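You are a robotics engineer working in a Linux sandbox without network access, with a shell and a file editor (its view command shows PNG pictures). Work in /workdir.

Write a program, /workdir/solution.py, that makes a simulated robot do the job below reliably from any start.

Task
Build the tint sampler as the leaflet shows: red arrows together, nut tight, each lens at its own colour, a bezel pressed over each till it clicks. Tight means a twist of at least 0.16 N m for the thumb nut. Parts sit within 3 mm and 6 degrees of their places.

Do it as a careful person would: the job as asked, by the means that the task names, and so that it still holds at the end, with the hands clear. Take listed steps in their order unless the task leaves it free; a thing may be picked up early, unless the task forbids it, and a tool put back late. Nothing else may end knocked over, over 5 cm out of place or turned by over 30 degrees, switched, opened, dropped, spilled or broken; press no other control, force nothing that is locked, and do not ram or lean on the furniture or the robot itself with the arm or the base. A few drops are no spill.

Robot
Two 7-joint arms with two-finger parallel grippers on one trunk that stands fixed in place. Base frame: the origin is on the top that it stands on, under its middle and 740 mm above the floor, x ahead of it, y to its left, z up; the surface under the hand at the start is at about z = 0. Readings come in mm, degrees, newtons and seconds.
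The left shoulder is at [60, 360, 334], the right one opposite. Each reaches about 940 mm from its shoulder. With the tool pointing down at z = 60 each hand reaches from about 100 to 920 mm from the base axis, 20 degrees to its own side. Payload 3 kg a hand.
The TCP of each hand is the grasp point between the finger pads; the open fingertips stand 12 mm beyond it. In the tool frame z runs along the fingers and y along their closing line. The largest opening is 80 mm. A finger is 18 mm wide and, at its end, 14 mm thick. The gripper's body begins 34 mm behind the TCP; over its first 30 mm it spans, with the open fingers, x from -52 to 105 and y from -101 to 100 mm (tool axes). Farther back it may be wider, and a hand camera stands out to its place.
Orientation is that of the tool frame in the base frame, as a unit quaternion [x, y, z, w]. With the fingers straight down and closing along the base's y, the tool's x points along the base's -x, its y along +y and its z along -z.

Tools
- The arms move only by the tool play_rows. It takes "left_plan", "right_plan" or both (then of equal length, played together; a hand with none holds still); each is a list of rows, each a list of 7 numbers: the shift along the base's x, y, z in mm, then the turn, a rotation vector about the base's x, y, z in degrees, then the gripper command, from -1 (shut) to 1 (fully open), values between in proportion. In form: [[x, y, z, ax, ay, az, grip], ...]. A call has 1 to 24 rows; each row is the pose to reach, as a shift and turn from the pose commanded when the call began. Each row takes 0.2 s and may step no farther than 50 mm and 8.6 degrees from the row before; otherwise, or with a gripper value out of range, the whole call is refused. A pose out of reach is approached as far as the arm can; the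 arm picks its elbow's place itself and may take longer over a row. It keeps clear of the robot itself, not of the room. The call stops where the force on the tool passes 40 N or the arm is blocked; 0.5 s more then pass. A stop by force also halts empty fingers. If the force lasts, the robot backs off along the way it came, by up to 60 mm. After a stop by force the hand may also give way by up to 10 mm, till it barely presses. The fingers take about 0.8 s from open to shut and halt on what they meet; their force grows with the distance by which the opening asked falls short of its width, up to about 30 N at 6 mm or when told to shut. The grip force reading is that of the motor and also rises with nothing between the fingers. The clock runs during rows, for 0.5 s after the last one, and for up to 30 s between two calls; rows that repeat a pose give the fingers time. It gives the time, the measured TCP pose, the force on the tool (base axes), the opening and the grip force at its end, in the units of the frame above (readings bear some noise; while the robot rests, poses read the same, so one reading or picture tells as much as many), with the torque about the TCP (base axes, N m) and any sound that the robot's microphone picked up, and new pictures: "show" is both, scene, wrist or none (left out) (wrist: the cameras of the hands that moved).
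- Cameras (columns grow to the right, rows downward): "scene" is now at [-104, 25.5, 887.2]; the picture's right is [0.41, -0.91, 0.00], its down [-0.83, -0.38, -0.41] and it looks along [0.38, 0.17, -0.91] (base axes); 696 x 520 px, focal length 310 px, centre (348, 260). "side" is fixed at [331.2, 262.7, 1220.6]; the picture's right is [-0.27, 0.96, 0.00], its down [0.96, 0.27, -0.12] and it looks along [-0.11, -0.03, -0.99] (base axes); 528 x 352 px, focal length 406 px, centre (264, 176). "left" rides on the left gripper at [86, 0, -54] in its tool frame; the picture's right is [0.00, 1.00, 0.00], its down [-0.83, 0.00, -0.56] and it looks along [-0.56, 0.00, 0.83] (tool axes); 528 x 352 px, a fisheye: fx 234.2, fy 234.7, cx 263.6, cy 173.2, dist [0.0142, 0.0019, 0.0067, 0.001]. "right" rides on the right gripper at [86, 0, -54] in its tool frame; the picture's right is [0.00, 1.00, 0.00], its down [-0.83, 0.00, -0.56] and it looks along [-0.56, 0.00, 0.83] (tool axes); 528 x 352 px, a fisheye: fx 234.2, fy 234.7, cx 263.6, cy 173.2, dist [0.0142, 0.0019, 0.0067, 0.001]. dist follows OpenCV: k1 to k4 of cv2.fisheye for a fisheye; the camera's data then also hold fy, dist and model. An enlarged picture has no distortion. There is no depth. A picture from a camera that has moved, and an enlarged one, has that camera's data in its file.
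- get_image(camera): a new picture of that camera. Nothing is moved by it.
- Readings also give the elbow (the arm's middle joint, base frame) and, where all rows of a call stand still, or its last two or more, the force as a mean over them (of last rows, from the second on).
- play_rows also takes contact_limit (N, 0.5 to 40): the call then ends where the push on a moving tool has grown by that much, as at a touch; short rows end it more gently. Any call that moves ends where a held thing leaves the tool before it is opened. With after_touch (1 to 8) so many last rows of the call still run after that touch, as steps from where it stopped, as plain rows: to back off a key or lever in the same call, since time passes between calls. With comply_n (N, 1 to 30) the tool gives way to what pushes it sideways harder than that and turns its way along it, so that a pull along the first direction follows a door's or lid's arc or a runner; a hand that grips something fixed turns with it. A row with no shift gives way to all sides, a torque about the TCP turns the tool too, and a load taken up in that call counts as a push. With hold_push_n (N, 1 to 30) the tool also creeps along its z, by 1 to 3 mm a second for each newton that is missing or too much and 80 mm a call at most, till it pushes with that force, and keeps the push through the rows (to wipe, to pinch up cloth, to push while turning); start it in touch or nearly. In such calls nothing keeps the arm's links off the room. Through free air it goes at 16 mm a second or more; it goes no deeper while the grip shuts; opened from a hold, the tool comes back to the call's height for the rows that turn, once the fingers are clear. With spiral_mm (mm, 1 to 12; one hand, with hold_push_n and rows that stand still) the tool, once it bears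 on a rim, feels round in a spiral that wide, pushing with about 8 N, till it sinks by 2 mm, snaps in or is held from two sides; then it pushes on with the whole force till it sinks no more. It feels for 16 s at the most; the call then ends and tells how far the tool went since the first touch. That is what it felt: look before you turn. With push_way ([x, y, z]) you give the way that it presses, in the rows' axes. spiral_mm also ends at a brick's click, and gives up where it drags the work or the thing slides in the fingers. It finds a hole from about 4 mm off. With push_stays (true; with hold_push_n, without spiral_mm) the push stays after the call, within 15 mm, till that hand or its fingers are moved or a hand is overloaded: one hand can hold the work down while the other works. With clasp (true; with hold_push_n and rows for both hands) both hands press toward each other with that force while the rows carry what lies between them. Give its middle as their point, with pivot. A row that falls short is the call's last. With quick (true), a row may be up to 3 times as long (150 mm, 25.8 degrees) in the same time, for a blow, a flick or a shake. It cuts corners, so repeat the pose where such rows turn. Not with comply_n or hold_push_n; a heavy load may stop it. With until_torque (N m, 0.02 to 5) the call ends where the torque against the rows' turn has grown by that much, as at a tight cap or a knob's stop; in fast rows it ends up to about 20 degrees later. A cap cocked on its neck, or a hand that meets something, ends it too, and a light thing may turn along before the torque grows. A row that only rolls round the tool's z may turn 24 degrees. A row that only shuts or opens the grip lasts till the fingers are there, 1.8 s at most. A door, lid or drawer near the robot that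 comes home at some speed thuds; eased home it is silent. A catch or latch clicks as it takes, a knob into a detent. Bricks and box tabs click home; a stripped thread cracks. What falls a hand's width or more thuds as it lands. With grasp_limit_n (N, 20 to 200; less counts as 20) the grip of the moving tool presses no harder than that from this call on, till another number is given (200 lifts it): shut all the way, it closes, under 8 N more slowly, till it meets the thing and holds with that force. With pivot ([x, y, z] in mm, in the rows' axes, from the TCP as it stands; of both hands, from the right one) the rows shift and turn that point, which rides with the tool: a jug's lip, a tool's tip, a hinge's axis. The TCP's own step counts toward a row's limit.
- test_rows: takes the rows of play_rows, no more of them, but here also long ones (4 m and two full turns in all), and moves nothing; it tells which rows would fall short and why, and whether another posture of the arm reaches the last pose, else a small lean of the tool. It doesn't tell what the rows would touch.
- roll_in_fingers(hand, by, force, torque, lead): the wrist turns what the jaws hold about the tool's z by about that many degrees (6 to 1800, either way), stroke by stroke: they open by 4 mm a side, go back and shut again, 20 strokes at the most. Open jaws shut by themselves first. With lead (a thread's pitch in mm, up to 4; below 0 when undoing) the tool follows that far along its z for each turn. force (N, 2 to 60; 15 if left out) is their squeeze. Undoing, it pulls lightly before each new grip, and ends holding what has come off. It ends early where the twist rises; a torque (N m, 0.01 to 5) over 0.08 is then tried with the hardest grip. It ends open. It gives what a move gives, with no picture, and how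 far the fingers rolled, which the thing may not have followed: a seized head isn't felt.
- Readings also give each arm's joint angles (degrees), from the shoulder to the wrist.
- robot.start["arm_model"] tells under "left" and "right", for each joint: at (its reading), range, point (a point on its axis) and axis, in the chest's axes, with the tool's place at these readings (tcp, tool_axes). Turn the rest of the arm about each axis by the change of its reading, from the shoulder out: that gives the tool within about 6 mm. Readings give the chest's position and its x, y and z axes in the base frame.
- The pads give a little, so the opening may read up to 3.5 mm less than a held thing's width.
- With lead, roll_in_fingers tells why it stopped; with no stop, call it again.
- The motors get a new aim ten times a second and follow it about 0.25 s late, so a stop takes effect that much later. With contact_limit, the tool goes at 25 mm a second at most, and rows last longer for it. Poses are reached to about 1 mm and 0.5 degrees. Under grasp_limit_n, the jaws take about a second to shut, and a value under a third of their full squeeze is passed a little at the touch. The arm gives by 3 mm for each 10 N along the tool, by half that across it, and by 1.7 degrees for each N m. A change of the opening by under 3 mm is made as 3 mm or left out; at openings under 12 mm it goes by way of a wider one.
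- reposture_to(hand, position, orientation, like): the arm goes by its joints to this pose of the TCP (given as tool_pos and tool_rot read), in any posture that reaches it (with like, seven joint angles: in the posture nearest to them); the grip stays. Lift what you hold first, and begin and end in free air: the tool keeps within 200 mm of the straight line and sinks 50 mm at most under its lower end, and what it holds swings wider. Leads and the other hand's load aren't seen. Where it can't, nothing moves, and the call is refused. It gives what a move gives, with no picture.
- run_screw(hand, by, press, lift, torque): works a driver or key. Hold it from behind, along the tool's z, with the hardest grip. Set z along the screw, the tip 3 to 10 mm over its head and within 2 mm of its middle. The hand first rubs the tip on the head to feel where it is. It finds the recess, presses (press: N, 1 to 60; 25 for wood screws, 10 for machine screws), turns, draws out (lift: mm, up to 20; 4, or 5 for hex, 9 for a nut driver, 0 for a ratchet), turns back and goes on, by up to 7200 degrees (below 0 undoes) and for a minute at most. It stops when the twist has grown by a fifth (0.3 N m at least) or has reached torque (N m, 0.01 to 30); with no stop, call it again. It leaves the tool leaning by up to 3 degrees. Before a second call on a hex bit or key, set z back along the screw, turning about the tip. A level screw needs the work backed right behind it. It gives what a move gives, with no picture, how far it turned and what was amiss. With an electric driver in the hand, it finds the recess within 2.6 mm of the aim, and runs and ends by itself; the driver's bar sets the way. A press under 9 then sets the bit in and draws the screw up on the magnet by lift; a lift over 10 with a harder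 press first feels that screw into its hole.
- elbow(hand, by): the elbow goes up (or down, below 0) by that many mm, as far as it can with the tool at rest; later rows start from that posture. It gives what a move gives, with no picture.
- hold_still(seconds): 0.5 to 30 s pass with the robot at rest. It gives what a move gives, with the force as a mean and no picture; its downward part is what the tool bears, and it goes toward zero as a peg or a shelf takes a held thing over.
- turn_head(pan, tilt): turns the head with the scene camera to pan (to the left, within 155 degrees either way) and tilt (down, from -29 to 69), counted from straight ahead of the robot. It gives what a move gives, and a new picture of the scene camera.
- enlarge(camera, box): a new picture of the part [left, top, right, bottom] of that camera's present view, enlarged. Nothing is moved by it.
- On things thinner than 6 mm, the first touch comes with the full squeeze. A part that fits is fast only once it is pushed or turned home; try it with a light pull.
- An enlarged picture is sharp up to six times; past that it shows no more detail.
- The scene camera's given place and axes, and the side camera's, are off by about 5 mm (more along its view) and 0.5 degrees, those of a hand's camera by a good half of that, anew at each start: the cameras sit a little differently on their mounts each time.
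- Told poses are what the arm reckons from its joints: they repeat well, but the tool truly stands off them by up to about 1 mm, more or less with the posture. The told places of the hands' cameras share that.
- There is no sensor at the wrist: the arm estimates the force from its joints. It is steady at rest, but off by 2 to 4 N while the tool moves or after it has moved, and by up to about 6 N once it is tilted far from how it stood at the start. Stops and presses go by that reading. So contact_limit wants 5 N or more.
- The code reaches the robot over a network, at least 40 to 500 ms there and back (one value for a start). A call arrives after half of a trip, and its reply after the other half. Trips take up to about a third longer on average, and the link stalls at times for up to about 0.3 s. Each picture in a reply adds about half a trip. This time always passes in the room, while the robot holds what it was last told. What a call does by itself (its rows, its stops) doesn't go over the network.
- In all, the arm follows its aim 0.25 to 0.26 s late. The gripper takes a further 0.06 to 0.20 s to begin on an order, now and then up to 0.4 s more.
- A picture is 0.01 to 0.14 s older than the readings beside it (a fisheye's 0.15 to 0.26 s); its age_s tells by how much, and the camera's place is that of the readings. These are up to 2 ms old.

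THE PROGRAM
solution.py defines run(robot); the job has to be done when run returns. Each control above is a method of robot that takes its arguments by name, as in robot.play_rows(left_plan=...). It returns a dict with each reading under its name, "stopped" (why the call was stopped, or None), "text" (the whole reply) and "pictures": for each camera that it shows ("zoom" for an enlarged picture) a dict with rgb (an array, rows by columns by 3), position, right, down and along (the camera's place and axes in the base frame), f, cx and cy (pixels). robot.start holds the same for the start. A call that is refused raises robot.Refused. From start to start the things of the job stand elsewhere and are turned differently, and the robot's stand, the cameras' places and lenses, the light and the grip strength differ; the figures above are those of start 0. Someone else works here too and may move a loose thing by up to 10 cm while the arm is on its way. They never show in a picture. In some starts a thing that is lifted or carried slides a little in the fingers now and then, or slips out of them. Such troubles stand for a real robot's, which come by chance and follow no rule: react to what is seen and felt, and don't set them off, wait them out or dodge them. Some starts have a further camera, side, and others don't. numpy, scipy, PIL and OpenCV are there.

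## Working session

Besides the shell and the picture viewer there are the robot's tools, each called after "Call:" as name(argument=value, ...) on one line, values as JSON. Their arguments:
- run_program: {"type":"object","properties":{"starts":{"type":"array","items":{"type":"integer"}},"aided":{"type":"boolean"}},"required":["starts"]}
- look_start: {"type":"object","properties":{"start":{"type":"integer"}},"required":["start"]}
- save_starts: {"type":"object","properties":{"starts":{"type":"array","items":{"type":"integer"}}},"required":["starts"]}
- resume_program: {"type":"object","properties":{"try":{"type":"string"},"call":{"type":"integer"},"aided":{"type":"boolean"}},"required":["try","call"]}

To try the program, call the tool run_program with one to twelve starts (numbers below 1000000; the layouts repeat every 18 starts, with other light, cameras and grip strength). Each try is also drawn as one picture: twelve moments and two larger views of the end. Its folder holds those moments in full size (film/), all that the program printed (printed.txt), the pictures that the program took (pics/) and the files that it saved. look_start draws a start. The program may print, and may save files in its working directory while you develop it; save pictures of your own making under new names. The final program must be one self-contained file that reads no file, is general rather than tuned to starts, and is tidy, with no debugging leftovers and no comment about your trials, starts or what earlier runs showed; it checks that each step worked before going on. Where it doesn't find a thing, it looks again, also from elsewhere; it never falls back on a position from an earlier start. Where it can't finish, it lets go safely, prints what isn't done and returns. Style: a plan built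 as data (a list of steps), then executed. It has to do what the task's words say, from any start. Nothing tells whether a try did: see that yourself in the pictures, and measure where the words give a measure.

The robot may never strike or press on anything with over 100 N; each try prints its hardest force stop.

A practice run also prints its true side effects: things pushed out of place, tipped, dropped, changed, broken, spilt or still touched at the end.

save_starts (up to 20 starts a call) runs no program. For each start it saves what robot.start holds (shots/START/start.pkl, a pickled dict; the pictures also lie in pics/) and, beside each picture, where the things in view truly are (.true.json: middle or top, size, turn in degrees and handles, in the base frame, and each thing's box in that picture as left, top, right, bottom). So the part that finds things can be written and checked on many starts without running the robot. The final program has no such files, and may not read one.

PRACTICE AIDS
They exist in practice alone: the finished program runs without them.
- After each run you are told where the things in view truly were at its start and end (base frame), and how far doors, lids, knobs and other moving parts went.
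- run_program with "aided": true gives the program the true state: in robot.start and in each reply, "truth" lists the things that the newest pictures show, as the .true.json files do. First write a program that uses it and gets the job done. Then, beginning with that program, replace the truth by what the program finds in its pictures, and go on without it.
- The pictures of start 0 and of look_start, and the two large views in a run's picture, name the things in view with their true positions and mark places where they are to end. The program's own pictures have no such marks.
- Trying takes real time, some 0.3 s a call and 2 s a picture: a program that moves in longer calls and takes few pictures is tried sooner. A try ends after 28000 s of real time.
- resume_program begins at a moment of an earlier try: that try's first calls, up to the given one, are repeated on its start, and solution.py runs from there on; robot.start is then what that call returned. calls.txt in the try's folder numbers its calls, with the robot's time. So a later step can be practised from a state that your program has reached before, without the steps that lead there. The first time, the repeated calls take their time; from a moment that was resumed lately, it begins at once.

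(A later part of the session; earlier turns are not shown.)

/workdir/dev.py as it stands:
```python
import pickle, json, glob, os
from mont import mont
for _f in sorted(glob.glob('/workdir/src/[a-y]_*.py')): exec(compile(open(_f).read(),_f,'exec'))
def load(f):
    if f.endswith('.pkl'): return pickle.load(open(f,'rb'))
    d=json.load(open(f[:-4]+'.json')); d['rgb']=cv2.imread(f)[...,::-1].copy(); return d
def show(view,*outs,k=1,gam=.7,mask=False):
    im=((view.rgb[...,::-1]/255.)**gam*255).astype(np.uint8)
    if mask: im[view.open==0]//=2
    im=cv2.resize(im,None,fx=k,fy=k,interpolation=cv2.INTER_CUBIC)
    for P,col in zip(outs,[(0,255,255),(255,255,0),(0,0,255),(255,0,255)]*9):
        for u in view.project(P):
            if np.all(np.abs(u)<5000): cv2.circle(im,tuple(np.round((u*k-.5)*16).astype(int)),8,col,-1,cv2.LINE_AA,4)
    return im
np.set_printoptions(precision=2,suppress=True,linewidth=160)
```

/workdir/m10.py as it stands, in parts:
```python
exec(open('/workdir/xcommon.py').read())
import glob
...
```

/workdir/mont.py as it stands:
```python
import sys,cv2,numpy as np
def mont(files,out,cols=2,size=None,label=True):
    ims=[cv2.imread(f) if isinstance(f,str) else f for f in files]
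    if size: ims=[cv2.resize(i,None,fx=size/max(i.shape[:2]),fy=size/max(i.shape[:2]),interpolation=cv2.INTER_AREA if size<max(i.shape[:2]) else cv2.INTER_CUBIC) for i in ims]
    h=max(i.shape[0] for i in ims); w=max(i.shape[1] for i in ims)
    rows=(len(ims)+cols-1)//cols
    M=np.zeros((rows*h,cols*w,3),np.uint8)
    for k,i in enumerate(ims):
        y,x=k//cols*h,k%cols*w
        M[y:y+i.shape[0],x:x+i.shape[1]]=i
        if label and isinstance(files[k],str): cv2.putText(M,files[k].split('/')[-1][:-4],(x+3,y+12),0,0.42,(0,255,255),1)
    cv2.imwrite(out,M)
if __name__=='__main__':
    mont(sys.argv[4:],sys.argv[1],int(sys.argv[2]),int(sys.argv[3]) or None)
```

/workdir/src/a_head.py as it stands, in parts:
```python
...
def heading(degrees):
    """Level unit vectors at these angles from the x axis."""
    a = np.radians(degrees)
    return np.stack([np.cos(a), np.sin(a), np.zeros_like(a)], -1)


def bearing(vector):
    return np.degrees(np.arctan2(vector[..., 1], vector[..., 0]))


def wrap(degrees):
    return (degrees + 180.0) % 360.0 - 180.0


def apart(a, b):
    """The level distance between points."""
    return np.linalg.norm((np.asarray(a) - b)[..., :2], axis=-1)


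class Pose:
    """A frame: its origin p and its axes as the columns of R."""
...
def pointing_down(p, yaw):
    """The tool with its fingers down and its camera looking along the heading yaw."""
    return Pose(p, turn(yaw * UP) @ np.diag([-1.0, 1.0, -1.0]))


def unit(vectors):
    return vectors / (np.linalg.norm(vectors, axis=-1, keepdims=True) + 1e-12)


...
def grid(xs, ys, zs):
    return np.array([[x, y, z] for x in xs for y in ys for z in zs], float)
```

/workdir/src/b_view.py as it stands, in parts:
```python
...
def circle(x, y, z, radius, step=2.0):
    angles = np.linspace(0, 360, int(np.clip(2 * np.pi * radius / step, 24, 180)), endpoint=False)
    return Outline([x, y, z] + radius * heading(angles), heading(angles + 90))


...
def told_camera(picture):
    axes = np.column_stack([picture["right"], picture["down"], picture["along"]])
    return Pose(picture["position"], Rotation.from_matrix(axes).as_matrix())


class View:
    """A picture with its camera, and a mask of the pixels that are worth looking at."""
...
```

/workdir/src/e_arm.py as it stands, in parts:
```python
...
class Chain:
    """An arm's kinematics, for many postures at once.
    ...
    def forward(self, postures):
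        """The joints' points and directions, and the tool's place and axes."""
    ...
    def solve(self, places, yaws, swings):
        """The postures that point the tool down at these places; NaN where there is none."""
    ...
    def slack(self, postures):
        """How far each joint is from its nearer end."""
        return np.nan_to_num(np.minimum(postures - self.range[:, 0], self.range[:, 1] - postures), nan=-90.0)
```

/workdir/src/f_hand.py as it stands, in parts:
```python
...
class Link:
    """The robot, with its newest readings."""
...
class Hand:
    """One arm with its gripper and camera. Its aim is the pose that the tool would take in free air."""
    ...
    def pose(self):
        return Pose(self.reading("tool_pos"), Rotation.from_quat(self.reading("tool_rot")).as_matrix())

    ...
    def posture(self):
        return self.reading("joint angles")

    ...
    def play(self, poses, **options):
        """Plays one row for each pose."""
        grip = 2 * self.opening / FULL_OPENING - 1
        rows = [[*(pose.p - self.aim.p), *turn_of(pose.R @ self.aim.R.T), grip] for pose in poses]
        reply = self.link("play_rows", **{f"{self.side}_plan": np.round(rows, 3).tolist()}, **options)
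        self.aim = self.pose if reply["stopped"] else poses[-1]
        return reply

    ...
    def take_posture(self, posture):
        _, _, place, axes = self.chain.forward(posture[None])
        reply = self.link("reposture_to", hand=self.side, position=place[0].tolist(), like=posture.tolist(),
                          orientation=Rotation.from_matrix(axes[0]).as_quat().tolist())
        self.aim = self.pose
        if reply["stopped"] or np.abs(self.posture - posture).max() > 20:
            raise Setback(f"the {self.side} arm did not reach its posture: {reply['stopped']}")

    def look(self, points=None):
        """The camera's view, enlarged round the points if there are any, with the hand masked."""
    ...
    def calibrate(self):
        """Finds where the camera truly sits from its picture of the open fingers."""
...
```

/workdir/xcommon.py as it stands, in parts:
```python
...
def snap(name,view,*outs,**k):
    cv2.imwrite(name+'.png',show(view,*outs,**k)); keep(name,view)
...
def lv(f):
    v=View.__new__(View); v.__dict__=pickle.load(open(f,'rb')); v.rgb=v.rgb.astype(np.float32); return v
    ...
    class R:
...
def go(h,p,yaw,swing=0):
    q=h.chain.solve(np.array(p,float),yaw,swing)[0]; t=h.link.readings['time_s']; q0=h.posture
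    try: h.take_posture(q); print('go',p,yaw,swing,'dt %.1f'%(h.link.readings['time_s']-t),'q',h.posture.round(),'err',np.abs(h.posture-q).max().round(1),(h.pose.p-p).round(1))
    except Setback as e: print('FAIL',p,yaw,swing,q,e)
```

View /workdir/v/a.png

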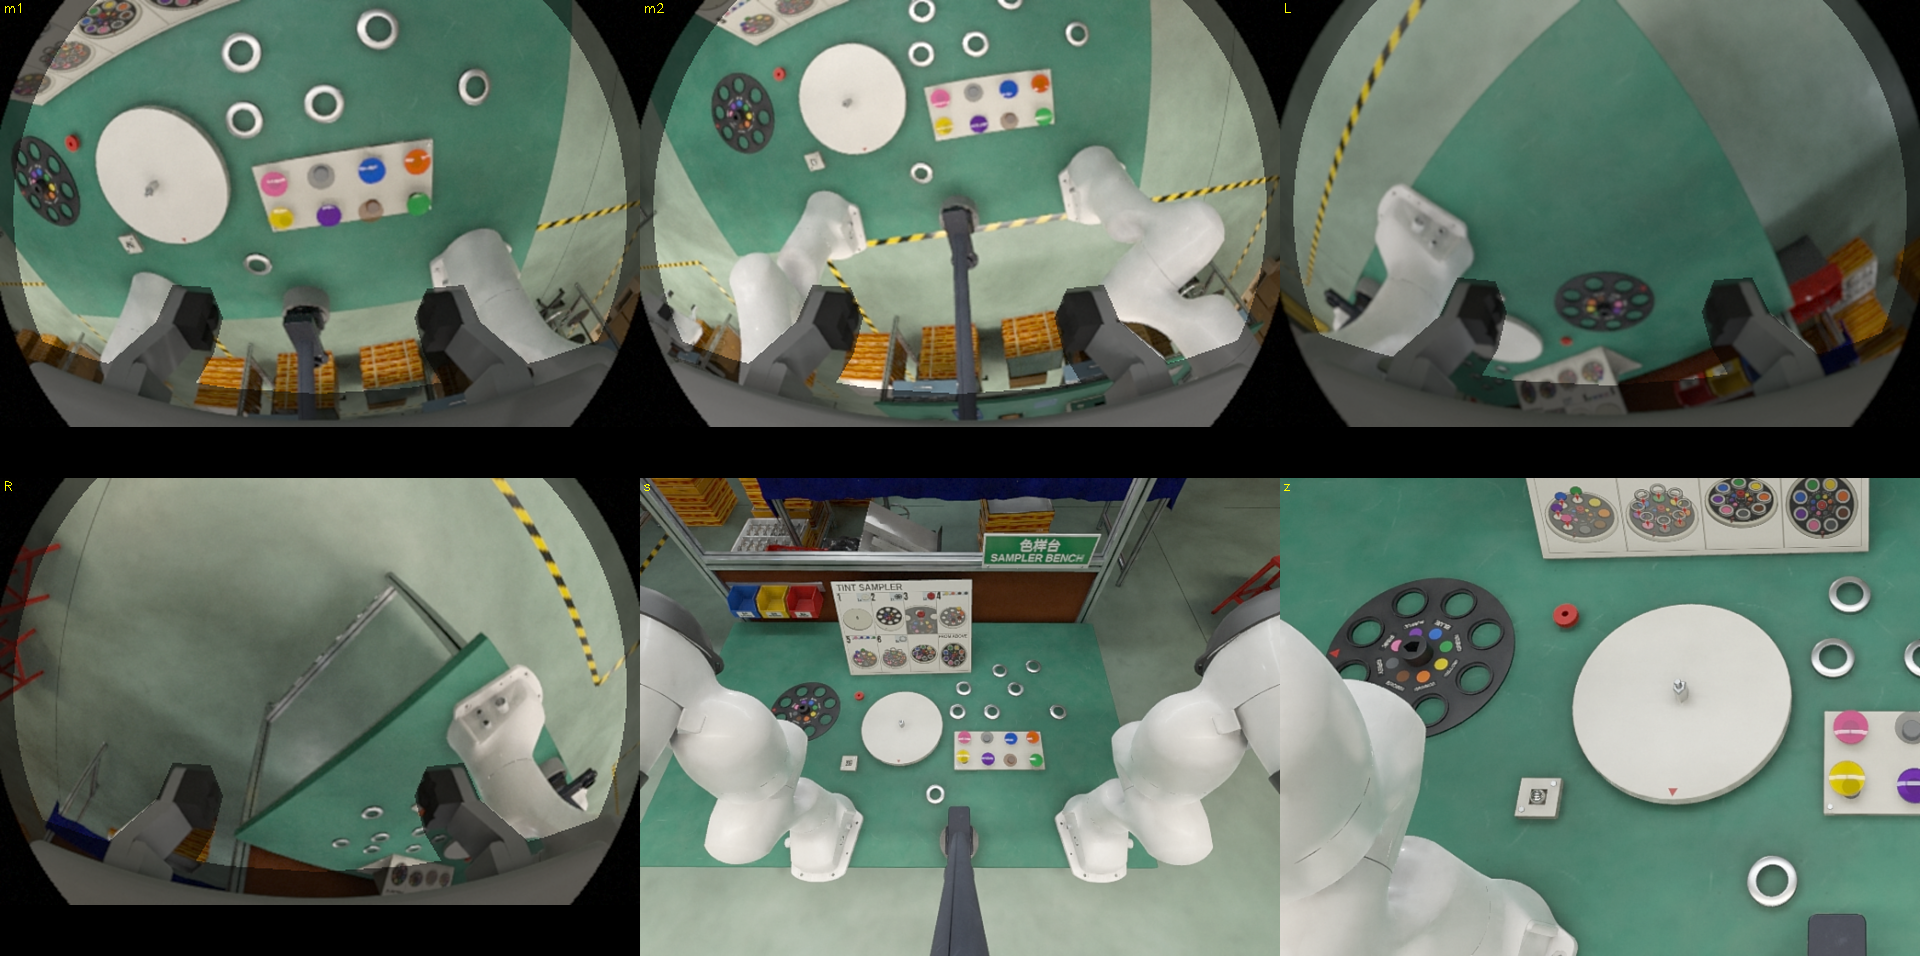

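View /workdir/runs/017_start2/film.png

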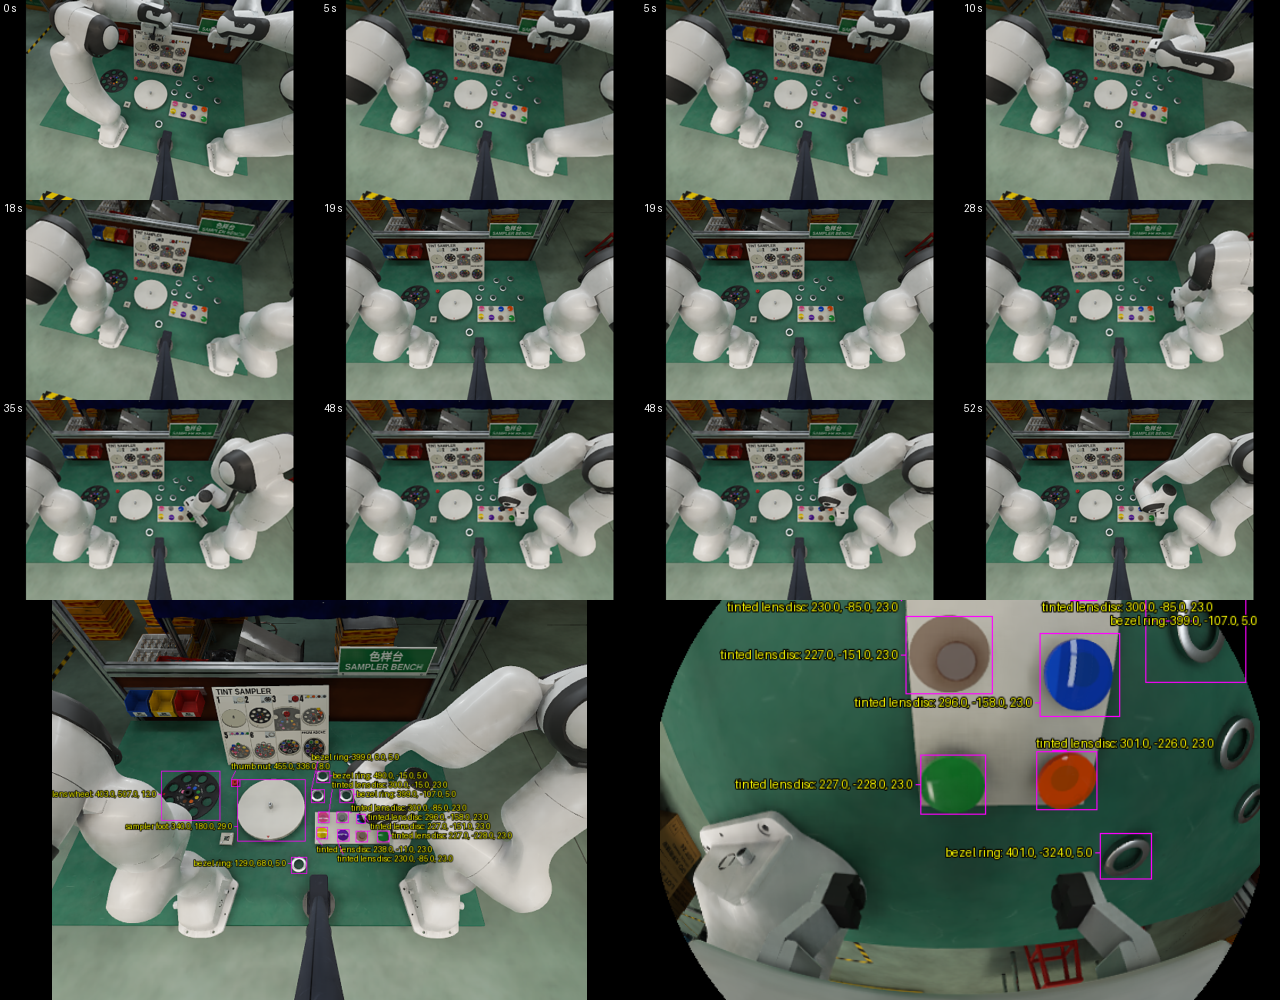

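```bash
cd /workdir; cat > t2.py <<'E'
from dev import *
s=pickle.load(open('shots/2/start.pkl','rb'))
ch=Chain(s['arm_model']['right'],Pose(s['chest position'],np.transpose(s['chest axes'])))
sw=np.arange(0,181,15.)
for z in (20,60,110,250):
    print('z',z,'swing',sw.astype(int))
    for r in (170,200,230,260,280,300,320,340,380):
        q=ch.solve(np.array([60+r,-360,z],float),0,sw); S=ch.slack(q)[:,:6]
        print('  r',r,' '.join('   .  ' if m<-40 else '%4d:%d'%(m,k+1) for m,k in zip(S.min(1),S.argmin(1))))
E
python3 t2.py
```

```text
z 20 swing [  0  15  30  45  60  75  90 105 120 135 150 165 180]
  r 170  -13:4  -13:4  -11:4   -8:4   -5:4   -2:4    1:4    4:4    6:4    8:4    3:5   -6:5  -15:5
  r 200  -10:4   -9:4   -7:4   -4:4   -6:6    1:4    5:4    8:4   11:4   13:4    5:5   -5:5  -15:5
  r 230   -6:4   -5:4   -3:4    0:4    2:4    6:4    9:4   13:4   16:4   18:5    6:5   -4:5  -15:5
  r 260   -1:4   -1:4    0:4    3:4    7:4   10:4   14:4   17:4   21:4   20:5    8:5   -3:5  -15:5
  r 280    1:4    1:4    3:4    6:4   10:4    .     16:6   19:6   20:6   20:6    8:5   -3:5  -15:5
  r 300    4:4    5:4    6:4    9:4   13:4    .      .     14:6   17:6   18:6    9:5   -3:5  -15:5
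  r 320    7:4    8:4   10:4   12:4   16:4    .      .      8:6   13:6   15:6   10:5   -2:5  -15:5
  r 340   10:4   11:4   13:4   16:4    .      .      .      0:6    9:6   12:6   11:5   -2:5  -15:5
  r 380   17:4   18:4   19:4   22:4    .      .      .      .      1:6    6:6    9:6   -1:5  -15:5
z 60 swing [  0  15  30  45  60  75  90 105 120 135 150 165 180]
  r 170  -19:4  -18:4  -16:4  -12:4   -8:4   -5:4   -1:4    1:4    4:4    6:4    4:5   -5:5  -15:5
  r 200  -14:4  -13:4  -11:4   -8:4    .      .      2:4    6:4    9:4   11:4    6:5   -4:5  -15:5
  r 230   -9:4   -9:4   -6:4   -3:4    .      .      7:4   10:4   14:4   16:4    7:5   -4:5  -15:5
  r 260   -4:4   -4:4   -2:4    0:4    .      .    -13:6   10:6   14:6   16:6    8:5   -3:5  -15:5
  r 280   -1:4    0:4    1:4    4:4    .      .      .      5:6   11:6   13:6    9:5   -3:5  -15:5
  r 300    1:4    2:4    4:4    7:4    .      .      .      0:6    8:6   11:6   10:5   -2:5  -15:5
  r 320    5:4    5:4    7:4   10:4    .      .      .     -6:6    4:6    9:6   10:6   -2:5  -15:5
  r 340    8:4    9:4   11:4   14:4    .      .      .    -15:6    1:6    6:6    8:6   -2:5  -15:5
  r 380   15:4   16:4   18:4   21:4    .      .      .      .     -6:6    0:6    4:6   -1:5  -15:5
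z 110 swing [  0  15  30  45  60  75  90 105 120 135 150 165 180]
  r 170  -24:4  -23:4  -19:4    .      .      .     -9:6    0:4    2:4    4:4    5:5   -5:5  -15:5
  r 200  -18:4  -17:4  -14:4    .      .      .    -20:6    0:6    7:6   10:4    6:5   -4:5  -15:5
  r 230  -12:4  -11:4   -9:4   -5:4    .      .      .     -3:6    4:6    8:6    7:5   -4:5  -15:5
  r 260   -7:4   -6:4   -4:4    0:4    .      .      .     -9:6    1:6    6:6    8:6   -3:5  -15:5
  r 280   -3:4   -2:4    0:4    2:4    .      .      .    -14:6   -1:6    4:6    6:6   -3:5  -15:5
  r 300    0:4    0:4    2:4    5:4    .      .      .    -19:6   -3:6    2:6    5:6   -2:5  -15:5
  r 320    3:4    4:4    6:4    9:4    .      .      .    -27:6   -6:6    0:6    3:6   -2:5  -15:5
  r 340    7:4    7:4    9:4   12:4    .      .      .    -37:6   -9:6   -1:6    1:6   -2:5  -15:5
  r 380   14:4   14:4   16:4   19:4    .      .      .      .    -17:6   -6:6   -2:6   -1:5  -15:5
z 250 swing [  0  15  30  45  60  75  90 105 120 135 150 165 180]
  r 170  -11:4  -10:4   -9:4   -8:2    .      .      .      .    -29:6  -22:6  -18:6  -16:6  -15:5
  r 200   -8:4   -7:4   -5:4   -3:4  -21:2    .      .      .    -29:6  -22:6  -17:6  -15:6  -15:5
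  r 230   -4:4   -3:4   -1:4    0:4  -17:2    .      .      .    -30:6  -22:6  -17:6  -14:6  -15:5
  r 260    0:4    0:4    2:4    5:4  -15:2  -39:6    .      .    -31:6  -22:6  -17:6  -14:6  -15:5
  r 280    2:4    3:4    5:4    7:4  -14:2    .      .      .    -32:6  -23:6  -17:6  -14:6  -15:5
  r 300    5:4    6:4    8:4   10:4  -14:2    .      .      .    -34:6  -23:6  -18:6  -15:6  -15:5
  r 320    8:4    9:4   11:4   14:4  -15:2    .      .      .    -36:6  -24:6  -18:6  -15:6  -15:5
  r 340   11:4   12:4   14:4   17:4  -19:2    .      .      .    -38:6  -26:6  -19:6  -16:6  -15:5
  r 380   18:4   19:4   21:4   23:4    .      .      .      .      .    -29:6  -22:6  -18:6  -17:6
```

```bash
cd /workdir; cat > solution.py <<'E'
exec(open('/workdir/xcommon.py').read())
def swing_of(h):
    pts,_,p,_=h.chain.forward(h.posture[None]); return float(wrap(bearing(p[0]-pts[0,4])-bearing(p[0]-pts[0,0])))
def run(robot):
    link=Link(robot); L=Hand(link,'left'); R=Hand(link,'right')
    h=L; b=60; B=np.array([60,360,0.])
    q=h.chain.solve(B+420*heading(b)+UP*250,b,0)[0]; h.take_posture(q)
    for sw,rs,j7s in ((0,(340,320),(-45,)),(30,(320,300),(-45,)),(45,(320,300,285),(-45,)),(135,(290,265,240,215),(-135,-45,45)),(120,(265,240,215),(-135,-45,45))):
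      for r in rs:
        for j7 in j7s:
            P=B+r*heading(b); yaws=np.arange(0,360,5.); Q=h.chain.solve(P+90*UP,yaws,sw); k=np.nanargmin(np.abs(Q[:,6]-j7)); yaw=yaws[k]
            tag=f'sw{sw} r{r} yaw-b {wrap(yaw-b):.0f} slack {h.chain.slack(Q)[k].min():.0f}:'
            try: h.take_posture(Q[k])
            except Setback as e: print(tag,str(e)[-50:]); continue
            out=[f'sw {swing_of(h):.0f}']
            for z in (42,90):
                rows=h.way(pointing_down(P+z*UP,yaw),12); rows+=rows[-1:]
                q0=h.posture; rp=h.play(rows); h.aim=h.pose
                out.append(f'z{h.pose.p[2]:.0f} xy{apart(h.pose.p,P):.1f} sw{swing_of(h):.0f} dq{np.abs(h.posture-q0).max():.0f} sl{h.chain.slack(h.posture).min():.0f} {(rp["stopped"] or "")[30:80]}')
                if abs(h.pose.p[2]-z)>3 and not rp['stopped']: out.append(rp['text'][:150].replace('\n',' '))
            print(tag,' | '.join(out))
E
```

```text
(no output)
```

Call:
run_program(starts=[2])

```text
start 2: the program ran to its end; ended at 210 s after 85 calls; force stops 0; side effects: none; picture: runs/018_start2/film.png
truly, at the start (base frame, mm): sampler foot middle [340.0, 180.0, 29.0], turned -90.0 degrees; lens wheel middle [403.0, 507.0, 12.0], turned 179.0 degrees; tinted lens disc middle [300.0, -85.0, 23.0], turned -90.0 degrees; tinted lens disc middle [227.0, -151.0, 23.0], turned -88.0 degrees; tinted lens disc middle [301.0, -226.0, 23.0], turned -88.0 degrees; tinted lens disc middle [238.0, -11.0, 23.0], turned -113.0 degrees; tinted lens disc middle [227.0, -228.0, 23.0], turned -94.0 degrees; tinted lens disc middle [296.0, -158.0, 23.0], turned -81.0 degrees; tinted lens disc middle [230.0, -85.0, 23.0], turned -99.0 degrees; tinted lens disc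 middle [300.0, -15.0, 23.0], turned -90.0 degrees; thumb nut middle [455.0, 336.0, 8.0], turned -85.0 degrees; bezel ring middle [399.0, 6.0, 5.0], turned -5.0 degrees; bezel ring middle [129.0, 68.0, 5.0], turned -114.0 degrees; bezel ring middle [401.0, -324.0, 5.0], turned 94.0 degrees; bezel ring middle [399.0, -107.0, 5.0], turned 165.0 degrees; bezel ring middle [490.0, -15.0, 5.0], turned 155.0 degrees
truly, at the end (base frame, mm): sampler foot middle [340.0, 180.0, 29.0], turned -90.0 degrees; lens wheel middle [403.0, 507.0, 12.0], turned 179.0 degrees; tinted lens disc middle [300.0, -85.0, 23.0], turned -90.0 degrees; tinted lens disc middle [227.0, -151.0, 23.0], turned -88.0 degrees; tinted lens disc middle [301.0, -226.0, 23.0], turned -88.0 degrees; tinted lens disc middle [238.0, -11.0, 23.0], turned -113.0 degrees; tinted lens disc middle [227.0, -228.0, 23.0], turned -94.0 degrees; tinted lens disc middle [296.0, -158.0, 23.0], turned -81.0 degrees; tinted lens disc middle [230.0, -85.0, 23.0], turned -99.0 degrees; tinted lens disc middle [300.0, -15.0, 23.0], turned -90.0 degrees; thumb nut middle [455.0, 336.0, 8.0], turned -85.0 degrees; bezel ring middle [399.0, 6.0, 5.0], turned -5.0 degrees; bezel ring middle [129.0, 68.0, 5.0], turned -114.0 degrees; bezel ring middle [401.0, -324.0, 5.0], turned 94.0 degrees; bezel ring middle [399.0, -107.0, 5.0], turned 165.0 degrees; bezel ring middle [490.0, -15.0, 5.0], turned 155.0 degrees
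0 r320 yaw-b -45 slack 4: sw -1 | z42 xy0.6 sw4 dq13 sl6  | z90 xy0.5 sw-0 dq13 sl4 
sw30 r320 yaw-b -15 slack 7: sw 27 | z43 xy0.4 sw55 dq38 sl1  | z90 xy0.3 sw42 dq29 sl9 
sw30 r300 yaw-b -15 slack 3: sw 33 | z42 xy0.4 sw57 dq44 sl1  | z90 xy0.8 sw43 dq35 sl6 
sw45 r320 yaw-b 0 slack 10: sw 44 | z42 xy0.2 sw56 dq26 sl14  | z90 xy0.8 sw42 dq27 sl9 
sw45 r300 yaw-b 0 slack 6: sw 43 | z42 xy0.3 sw57 dq31 sl5  | z90 xy0.6 sw44 dq30 sl6 
sw45 r285 yaw-b 0 slack 4: sw 43 | z42 xy0.8 sw59 dq37 sl5  | z90 xy1.0 sw42 dq38 sl3 
sw135 r290 yaw-b 0 slack 7: sw 134 | z42 xy0.4 sw118 dq17 sl14  | z90 xy0.7 sw132 dq17 sl6 
sw135 r290 yaw-b 90 slack 7: sw 135 | z42 xy0.1 sw120 dq17 sl14  | z90 xy0.4 sw135 dq18 sl7 
sw135 r290 yaw-b -180 slack 7: sw 137 | z42 xy0.5 sw123 dq17 sl14  | z90 xy0.7 sw136 dq17 sl8 
sw135 r265 yaw-b 0 slack 10: sw 132 | z42 xy0.3 sw113 dq23 sl17  | z90 xy0.1 sw131 dq24 sl9 
sw135 r265 yaw-b 90 slack 10: sw 136 | z43 xy0.1 sw116 dq23 sl18  | z90 xy0.7 sw135 dq23 sl10 
sw135 r265 yaw-b -180 slack 10: sw 135 | z42 xy0.9 sw114 dq24 sl18  | z90 xy0.1 sw134 dq23 sl10 
sw135 r240 yaw-b 0 slack 12: sw 134 | z42 xy0.1 sw105 dq35 sl14  | z90 xy0.4 sw132 dq35 sl11 
sw135 r240 yaw-b 90 slack 12: sw 136 | z41 xy0.5 sw108 dq34 sl14  | z90 xy0.4 sw134 dq35 sl13 
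sw135 r240 yaw-b -180 slack 12: sw 139 | z42 xy0.7 sw112 dq33 sl15  | z91 xy0.7 sw133 dq36 sl12 
sw135 r215 yaw-b 0 slack 13: sw 131 | z42 xy0.9 sw96 dq50 sl8  | z90 xy0.7 sw129 dq52 sl12 
sw135 r215 yaw-b 90 slack 13: sw 136 | z42 xy0.6 sw100 dq52 sl8  | z90 xy0.5 sw132 dq52 sl13 
sw135 r215 yaw-b -180 slack 13: sw 136 | z42 xy0.5 sw100 dq53 sl8  | z90 xy0.3 sw129 dq56 sl12 
sw120 r265 yaw-b -15 slack 6: sw 117 | z42 xy0.4 sw99 dq23 sl14  | z90 xy0.6 sw119 dq22 sl6 
sw120 r265 yaw-b 75 slack 6: sw 120 | z43 xy0.5 sw100 dq23 sl14  | z90 xy0.4 sw121 dq23 sl6 
sw120 r265 yaw-b 165 slack 6: sw 123 | z42 xy0.4 sw101 dq24 sl16  | z90 xy0.7 sw124 dq24 sl7 
sw120 r240 yaw-b -15 slack 9: sw 118 | z43 xy0.9 sw90 dq33 sl10  | z90 xy0.4 sw119 dq33 sl8 
sw120 r240 yaw-b 75 slack 9: sw 120 | z42 xy0.4 sw91 dq34 sl10  | z90 xy0.7 sw120 dq34 sl9 
sw120 r240 yaw-b 165 slack 9: sw 121 | z42 xy0.6 sw95 dq33 sl11  | z90 xy0.4 sw122 dq32 sl10 
sw120 r215 yaw-b -15 slack 11: sw 119 | z42 xy0.4 sw88 dq65 sl6  | z90 xy0.4 sw128 dq62 sl12 
sw120 r215 yaw-b 75 slack 11: sw 120 | z42 xy0.4 sw120 dq61 sl12  | z90 xy0.4 sw149 dq44 sl8 
sw120 r215 yaw-b 165 slack 11: sw 120 | z43 xy0.3 sw88 dq63 sl6  | z90 xy0.3 sw134 dq56 sl13
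```

```bash
cd /workdir; cat > t2.py <<'E'
from dev import *
s=pickle.load(open('shots/2/start.pkl','rb'))
ch=Chain(s['arm_model']['left'],Pose(s['chest position'],np.transpose(s['chest axes'])))
B=np.array([60,360,0.])
for r,a,b in ((320,44,56),(300,43,57),(285,43,59),(320,27,55),(290,135,120),(265,136,116),(240,136,108),(215,136,100),(265,120,100),(240,120,91),(215,119,88)):
    o=[]
    for z,sw in((90,a),(42,b)):
        q=ch.solve(B+r*heading(60)+UP*z,0,sw); P=ch.forward(q)[0][0]; al=unit(P[4]-P[0]); e=P[3]-P[0]; e=unit(e-(e@al)*al); side=unit(np.cross(UP,al))
        o.append(f'swivel {np.degrees(np.arcsin(e@side)):.1f} elbow {P[3].round()} q {q[0].round()}')
    print(r,a,b,*o,sep=' | ')
for q in ([-90,-14,77,165,-142,-23,40],[-61,-15,85,162,-140,-24,47],[-117.4,-12,135.4,167.3,-114.2,-9.2,13.2],[135,-14,-86,162,144,-23,-7],[163.9,-23.4,-109.6,171.6,91.6,-22,51.2]):
    ch=Chain(s['arm_model']['right'],Pose(s['chest position'],np.transpose(s['chest axes'])))
    P=ch.forward(np.array([q],float))[0][0]; al=unit(P[4]-P[0]); e=P[3]-P[0]; e=unit(e-(e@al)*al); side=unit(np.cross(UP,al)); print(np.degrees(np.arcsin(e@side)).round(1),P[3].round())
E
python3 t2.py
```

```text
320 | 44 | 56 | swivel -26.3 elbow [222. 322. 615.] q [  43.   26.  -86.  165.   64.   29. -104.] | swivel -26.4 elbow [264. 362. 589.] q [  20.   29.  -60.  160.   80.   26. -116.]
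300 | 43 | 57 | swivel -23.9 elbow [204. 319. 624.] q [-130.  -24.   89.  168.   64.   26. -103.] | swivel -22.0 elbow [246. 370. 602.] q [  19.   25.  -58.  163.   81.   21. -117.]
285 | 43 | 59 | swivel -23.4 elbow [194. 311. 628.] q [-125.  -23.   84.  171.   65.   26. -103.] | swivel -23.3 elbow [247. 357. 602.] q [  23.   25.  -61.  165.   85.   22. -119.]
320 | 27 | 55 | swivel -10.7 elbow [154. 380. 646.] q [-133.  -11.   84.  168.   39.   17.  -87.] | swivel -23.1 elbow [253. 375. 597.] q [  17.   26.  -57.  160.   78.   23. -115.]
290 | 135 | 120 | swivel 16.3 elbow [ 86. 525. 615.] q [-105.   20.   55.  148.  140.  -26. -195.] | swivel 15.4 elbow [121. 546. 596.] q [ -87.   24.   39.  149.  128.  -19. -180.]
265 | 136 | 116 | swivel 13.9 elbow [ 88. 507. 624.] q [-107.   17.   57.  152.  143.  -23. -196.] | swivel 12.8 elbow [127. 527. 606.] q [ -84.   21.   37.  154.  126.  -15. -176.]
240 | 136 | 108 | swivel 12.1 elbow [ 87. 491. 632.] q [-112.   14.   62.  156.  144.  -21. -196.] | swivel 10.2 elbow [135. 506. 617.] q [ -80.   17.   36.  160.  122.  -12. -168.]
215 | 136 | 100 | swivel 10.5 elbow [ 85. 474. 639.] q [-120.   11.   71.  161.  146.  -19. -196.] | swivel 5.9 elbow [148. 476. 626.] q [ -67.   13.   27.  166.  119.   -6. -160.]
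265 | 120 | 100 | swivel 21.1 elbow [ 61. 525. 616.] q [-118.   22.   71.  155.  128.  -27. -180.] | swivel 18.1 elbow [107. 539. 603.] q [ -95.   23.   49.  158.  111.  -19. -160.]
240 | 120 | 91 | swivel 18.1 elbow [ 64. 505. 627.] q [-122.   19.   75.  159.  130.  -24. -180.] | swivel 13.2 elbow [123. 509. 618.] q [ -89.   18.   46.  164.  106.  -13. -151.]
215 | 119 | 88 | swivel 15.9 elbow [ 65. 486. 635.] q [-129.   16.   83.  164.  131.  -21. -179.] | swivel 4.6 elbow [152. 464. 630.] q [ -62.   11.   23.  168.  109.   -5. -148.]
13.7 [ 140. -301.  645.]
15.0 [  96. -255.  641.]
8.8 [ 168. -277.  631.]
-14.0 [ 168. -352.  642.]
-23.4 [ 227. -327.  613.]
```

```bash
cd /workdir; cat > solution.py <<'E'
exec(open('/workdir/xcommon.py').read())
def run(robot):
    link=Link(robot); L=Hand(link,'left'); R=Hand(link,'right')
    for h in (L,R): print(h.calibrate(),h.mount.p)
    go(L,[60,900,200],0)
    go(R,[420,-100,330],170); snap('m0',R.look(grid([-60,60],[-60,60],[0,250])))
    go(R,[330,-200,520],150); snap('m1',R.look(grid([-160,60],[-60,60],[0,500])))
    go(R,[300,-150,330],150); snap('m2',R.look(grid([-60,60],[-60,60],[0,200])))
    go(R,[60,-900,200],0)
    r=link('turn_head',pan=0,tilt=62); v=View(r['pictures']['scene'],told_camera(r['pictures']['scene'])); snap('s',v)
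    snap('R',R.look()); snap('L',L.look())
    r=link('test_rows',right_plan=[[0,0,-40,0,0,0,1],[0,0,-80,0,0,0,1]]); print({k:v for k,v in r.items() if k!='pictures'})
    r=link('test_rows',right_plan=[[0,0,-40,0,0,0,1],[0,500,-80,0,0,0,1]]); print({k:v for k,v in r.items() if k!='pictures'})
    r=link('get_image',camera='side'); snap('side',View(r['pictures']['side'],told_camera(r['pictures']['side'])))
E
```

```text
(no output)
```

Call:
run_program(starts=[2])

```text
start 2: the program ran to its end; ended at 22 s after 16 calls; force stops 0; side effects: none; picture: runs/019_start2/film.png
truly, at the start (base frame, mm): sampler foot middle [340.0, 180.0, 29.0], turned -90.0 degrees; lens wheel middle [403.0, 507.0, 12.0], turned 179.0 degrees; tinted lens disc middle [300.0, -85.0, 23.0], turned -90.0 degrees; tinted lens disc middle [227.0, -151.0, 23.0], turned -88.0 degrees; tinted lens disc middle [301.0, -226.0, 23.0], turned -88.0 degrees; tinted lens disc middle [238.0, -11.0, 23.0], turned -113.0 degrees; tinted lens disc middle [227.0, -228.0, 23.0], turned -94.0 degrees; tinted lens disc middle [296.0, -158.0, 23.0], turned -81.0 degrees; tinted lens disc middle [230.0, -85.0, 23.0], turned -99.0 degrees; tinted lens disc middle [300.0, -15.0, 23.0], turned -90.0 degrees; thumb nut middle [455.0, 336.0, 8.0], turned -85.0 degrees; bezel ring middle [399.0, 6.0, 5.0], turned -5.0 degrees; bezel ring middle [129.0, 68.0, 5.0], turned -114.0 degrees; bezel ring middle [401.0, -324.0, 5.0], turned 94.0 degrees; bezel ring middle [399.0, -107.0, 5.0], turned 165.0 degrees; bezel ring middle [490.0, -15.0, 5.0], turned 155.0 degrees
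truly, at the end (base frame, mm): sampler foot middle [340.0, 180.0, 29.0], turned -90.0 degrees; lens wheel middle [403.0, 507.0, 12.0], turned 179.0 degrees; tinted lens disc middle [300.0, -85.0, 23.0], turned -90.0 degrees; tinted lens disc middle [227.0, -151.0, 23.0], turned -88.0 degrees; tinted lens disc middle [301.0, -226.0, 23.0], turned -88.0 degrees; tinted lens disc middle [238.0, -11.0, 23.0], turned -113.0 degrees; tinted lens disc middle [227.0, -228.0, 23.0], turned -94.0 degrees; tinted lens disc middle [296.0, -158.0, 23.0], turned -81.0 degrees; tinted lens disc middle [230.0, -85.0, 23.0], turned -99.0 degrees; tinted lens disc middle [300.0, -15.0, 23.0], turned -90.0 degrees; thumb nut middle [455.0, 336.0, 8.0], turned -85.0 degrees; bezel ring middle [399.0, 6.0, 5.0], turned -5.0 degrees; bezel ring middle [129.0, 68.0, 5.0], turned -114.0 degrees; bezel ring middle [401.0, -324.0, 5.0], turned 94.0 degrees; bezel ring middle [399.0, -107.0, 5.0], turned 165.0 degrees; bezel ring middle [490.0, -15.0, 5.0], turned 155.0 degrees
True [ 83.83  -2.11 -54.02]
True [ 86.88   0.39 -53.17]
go [60, 900, 200] 0 0 dt 4.8 q [-84.   9.  -6. 128.   2.  43. -91.] err 5.9 [ 0.2 -0.2 -0.3]
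go [420, -100, 330] 170 0 dt 4.5 q [  36.  -18.    0.  138.   -0.   60. -134.] err 0.2 [-0.2 -0.3 -0.3]
go [330, -200, 520] 150 0 dt 2.2 q [  31.  -43.   -0.  130.    0.   93. -119.] err 0.4 [-0.1  0.   0. ]
go [300, -150, 330] 150 0 dt 2.2 q [  41.  -43.    0.  157.    0.   65. -109.] err 0.3 [ 0.  -0.1  0. ]
go [60, -900, 200] 0 0 dt 5.2 q [-86.   9.  -4. 128.   1.  43. -91.] err 3.7 [-0.4  0.4  0.3]
{'stopped': None, 'text': 'every row is in reach', 'every row is in reach': ''}
{'stopped': None, 'text': 'right hand would fall short: row 2 (row 2: joint 2, 4 at its end (1 is at the shoulder); short by 219.0 mm and 0.0 degrees; no clear posture reaches the last pose from here)', 'right hand would fall short': 'row 2 (row 2: joint 2, 4 at its end (1 is at the shoulder); short by 219.0 mm and 0.0 degrees; no clear posture reaches the last pose from here)'}
```

```bash
cd /workdir; cat > t2.py <<'E'
exec(open('xcommon.py').read())
ims=[]
axis=np.array([[x,0,z] for x in (0,) for z in range(0,900,25)],float)
marks=np.array([[0,y,z] for y in range(-20,21,2) for z in range(0,900,100)],float)
for n in ('m0','m2','m1','s','side','L'):
    v=lv(f'runs/019_start2/{n}.pkl'); k=1.2
    ims.append(show(v,*( [circle(0,0,0,55,6).points,axis,marks] if n[0]=='m' or n=='side' else []),k=k,gam=.6))
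mont(ims,'v/a.png',3,640)
E
python3 t2.py
```

```text
(no output)
```

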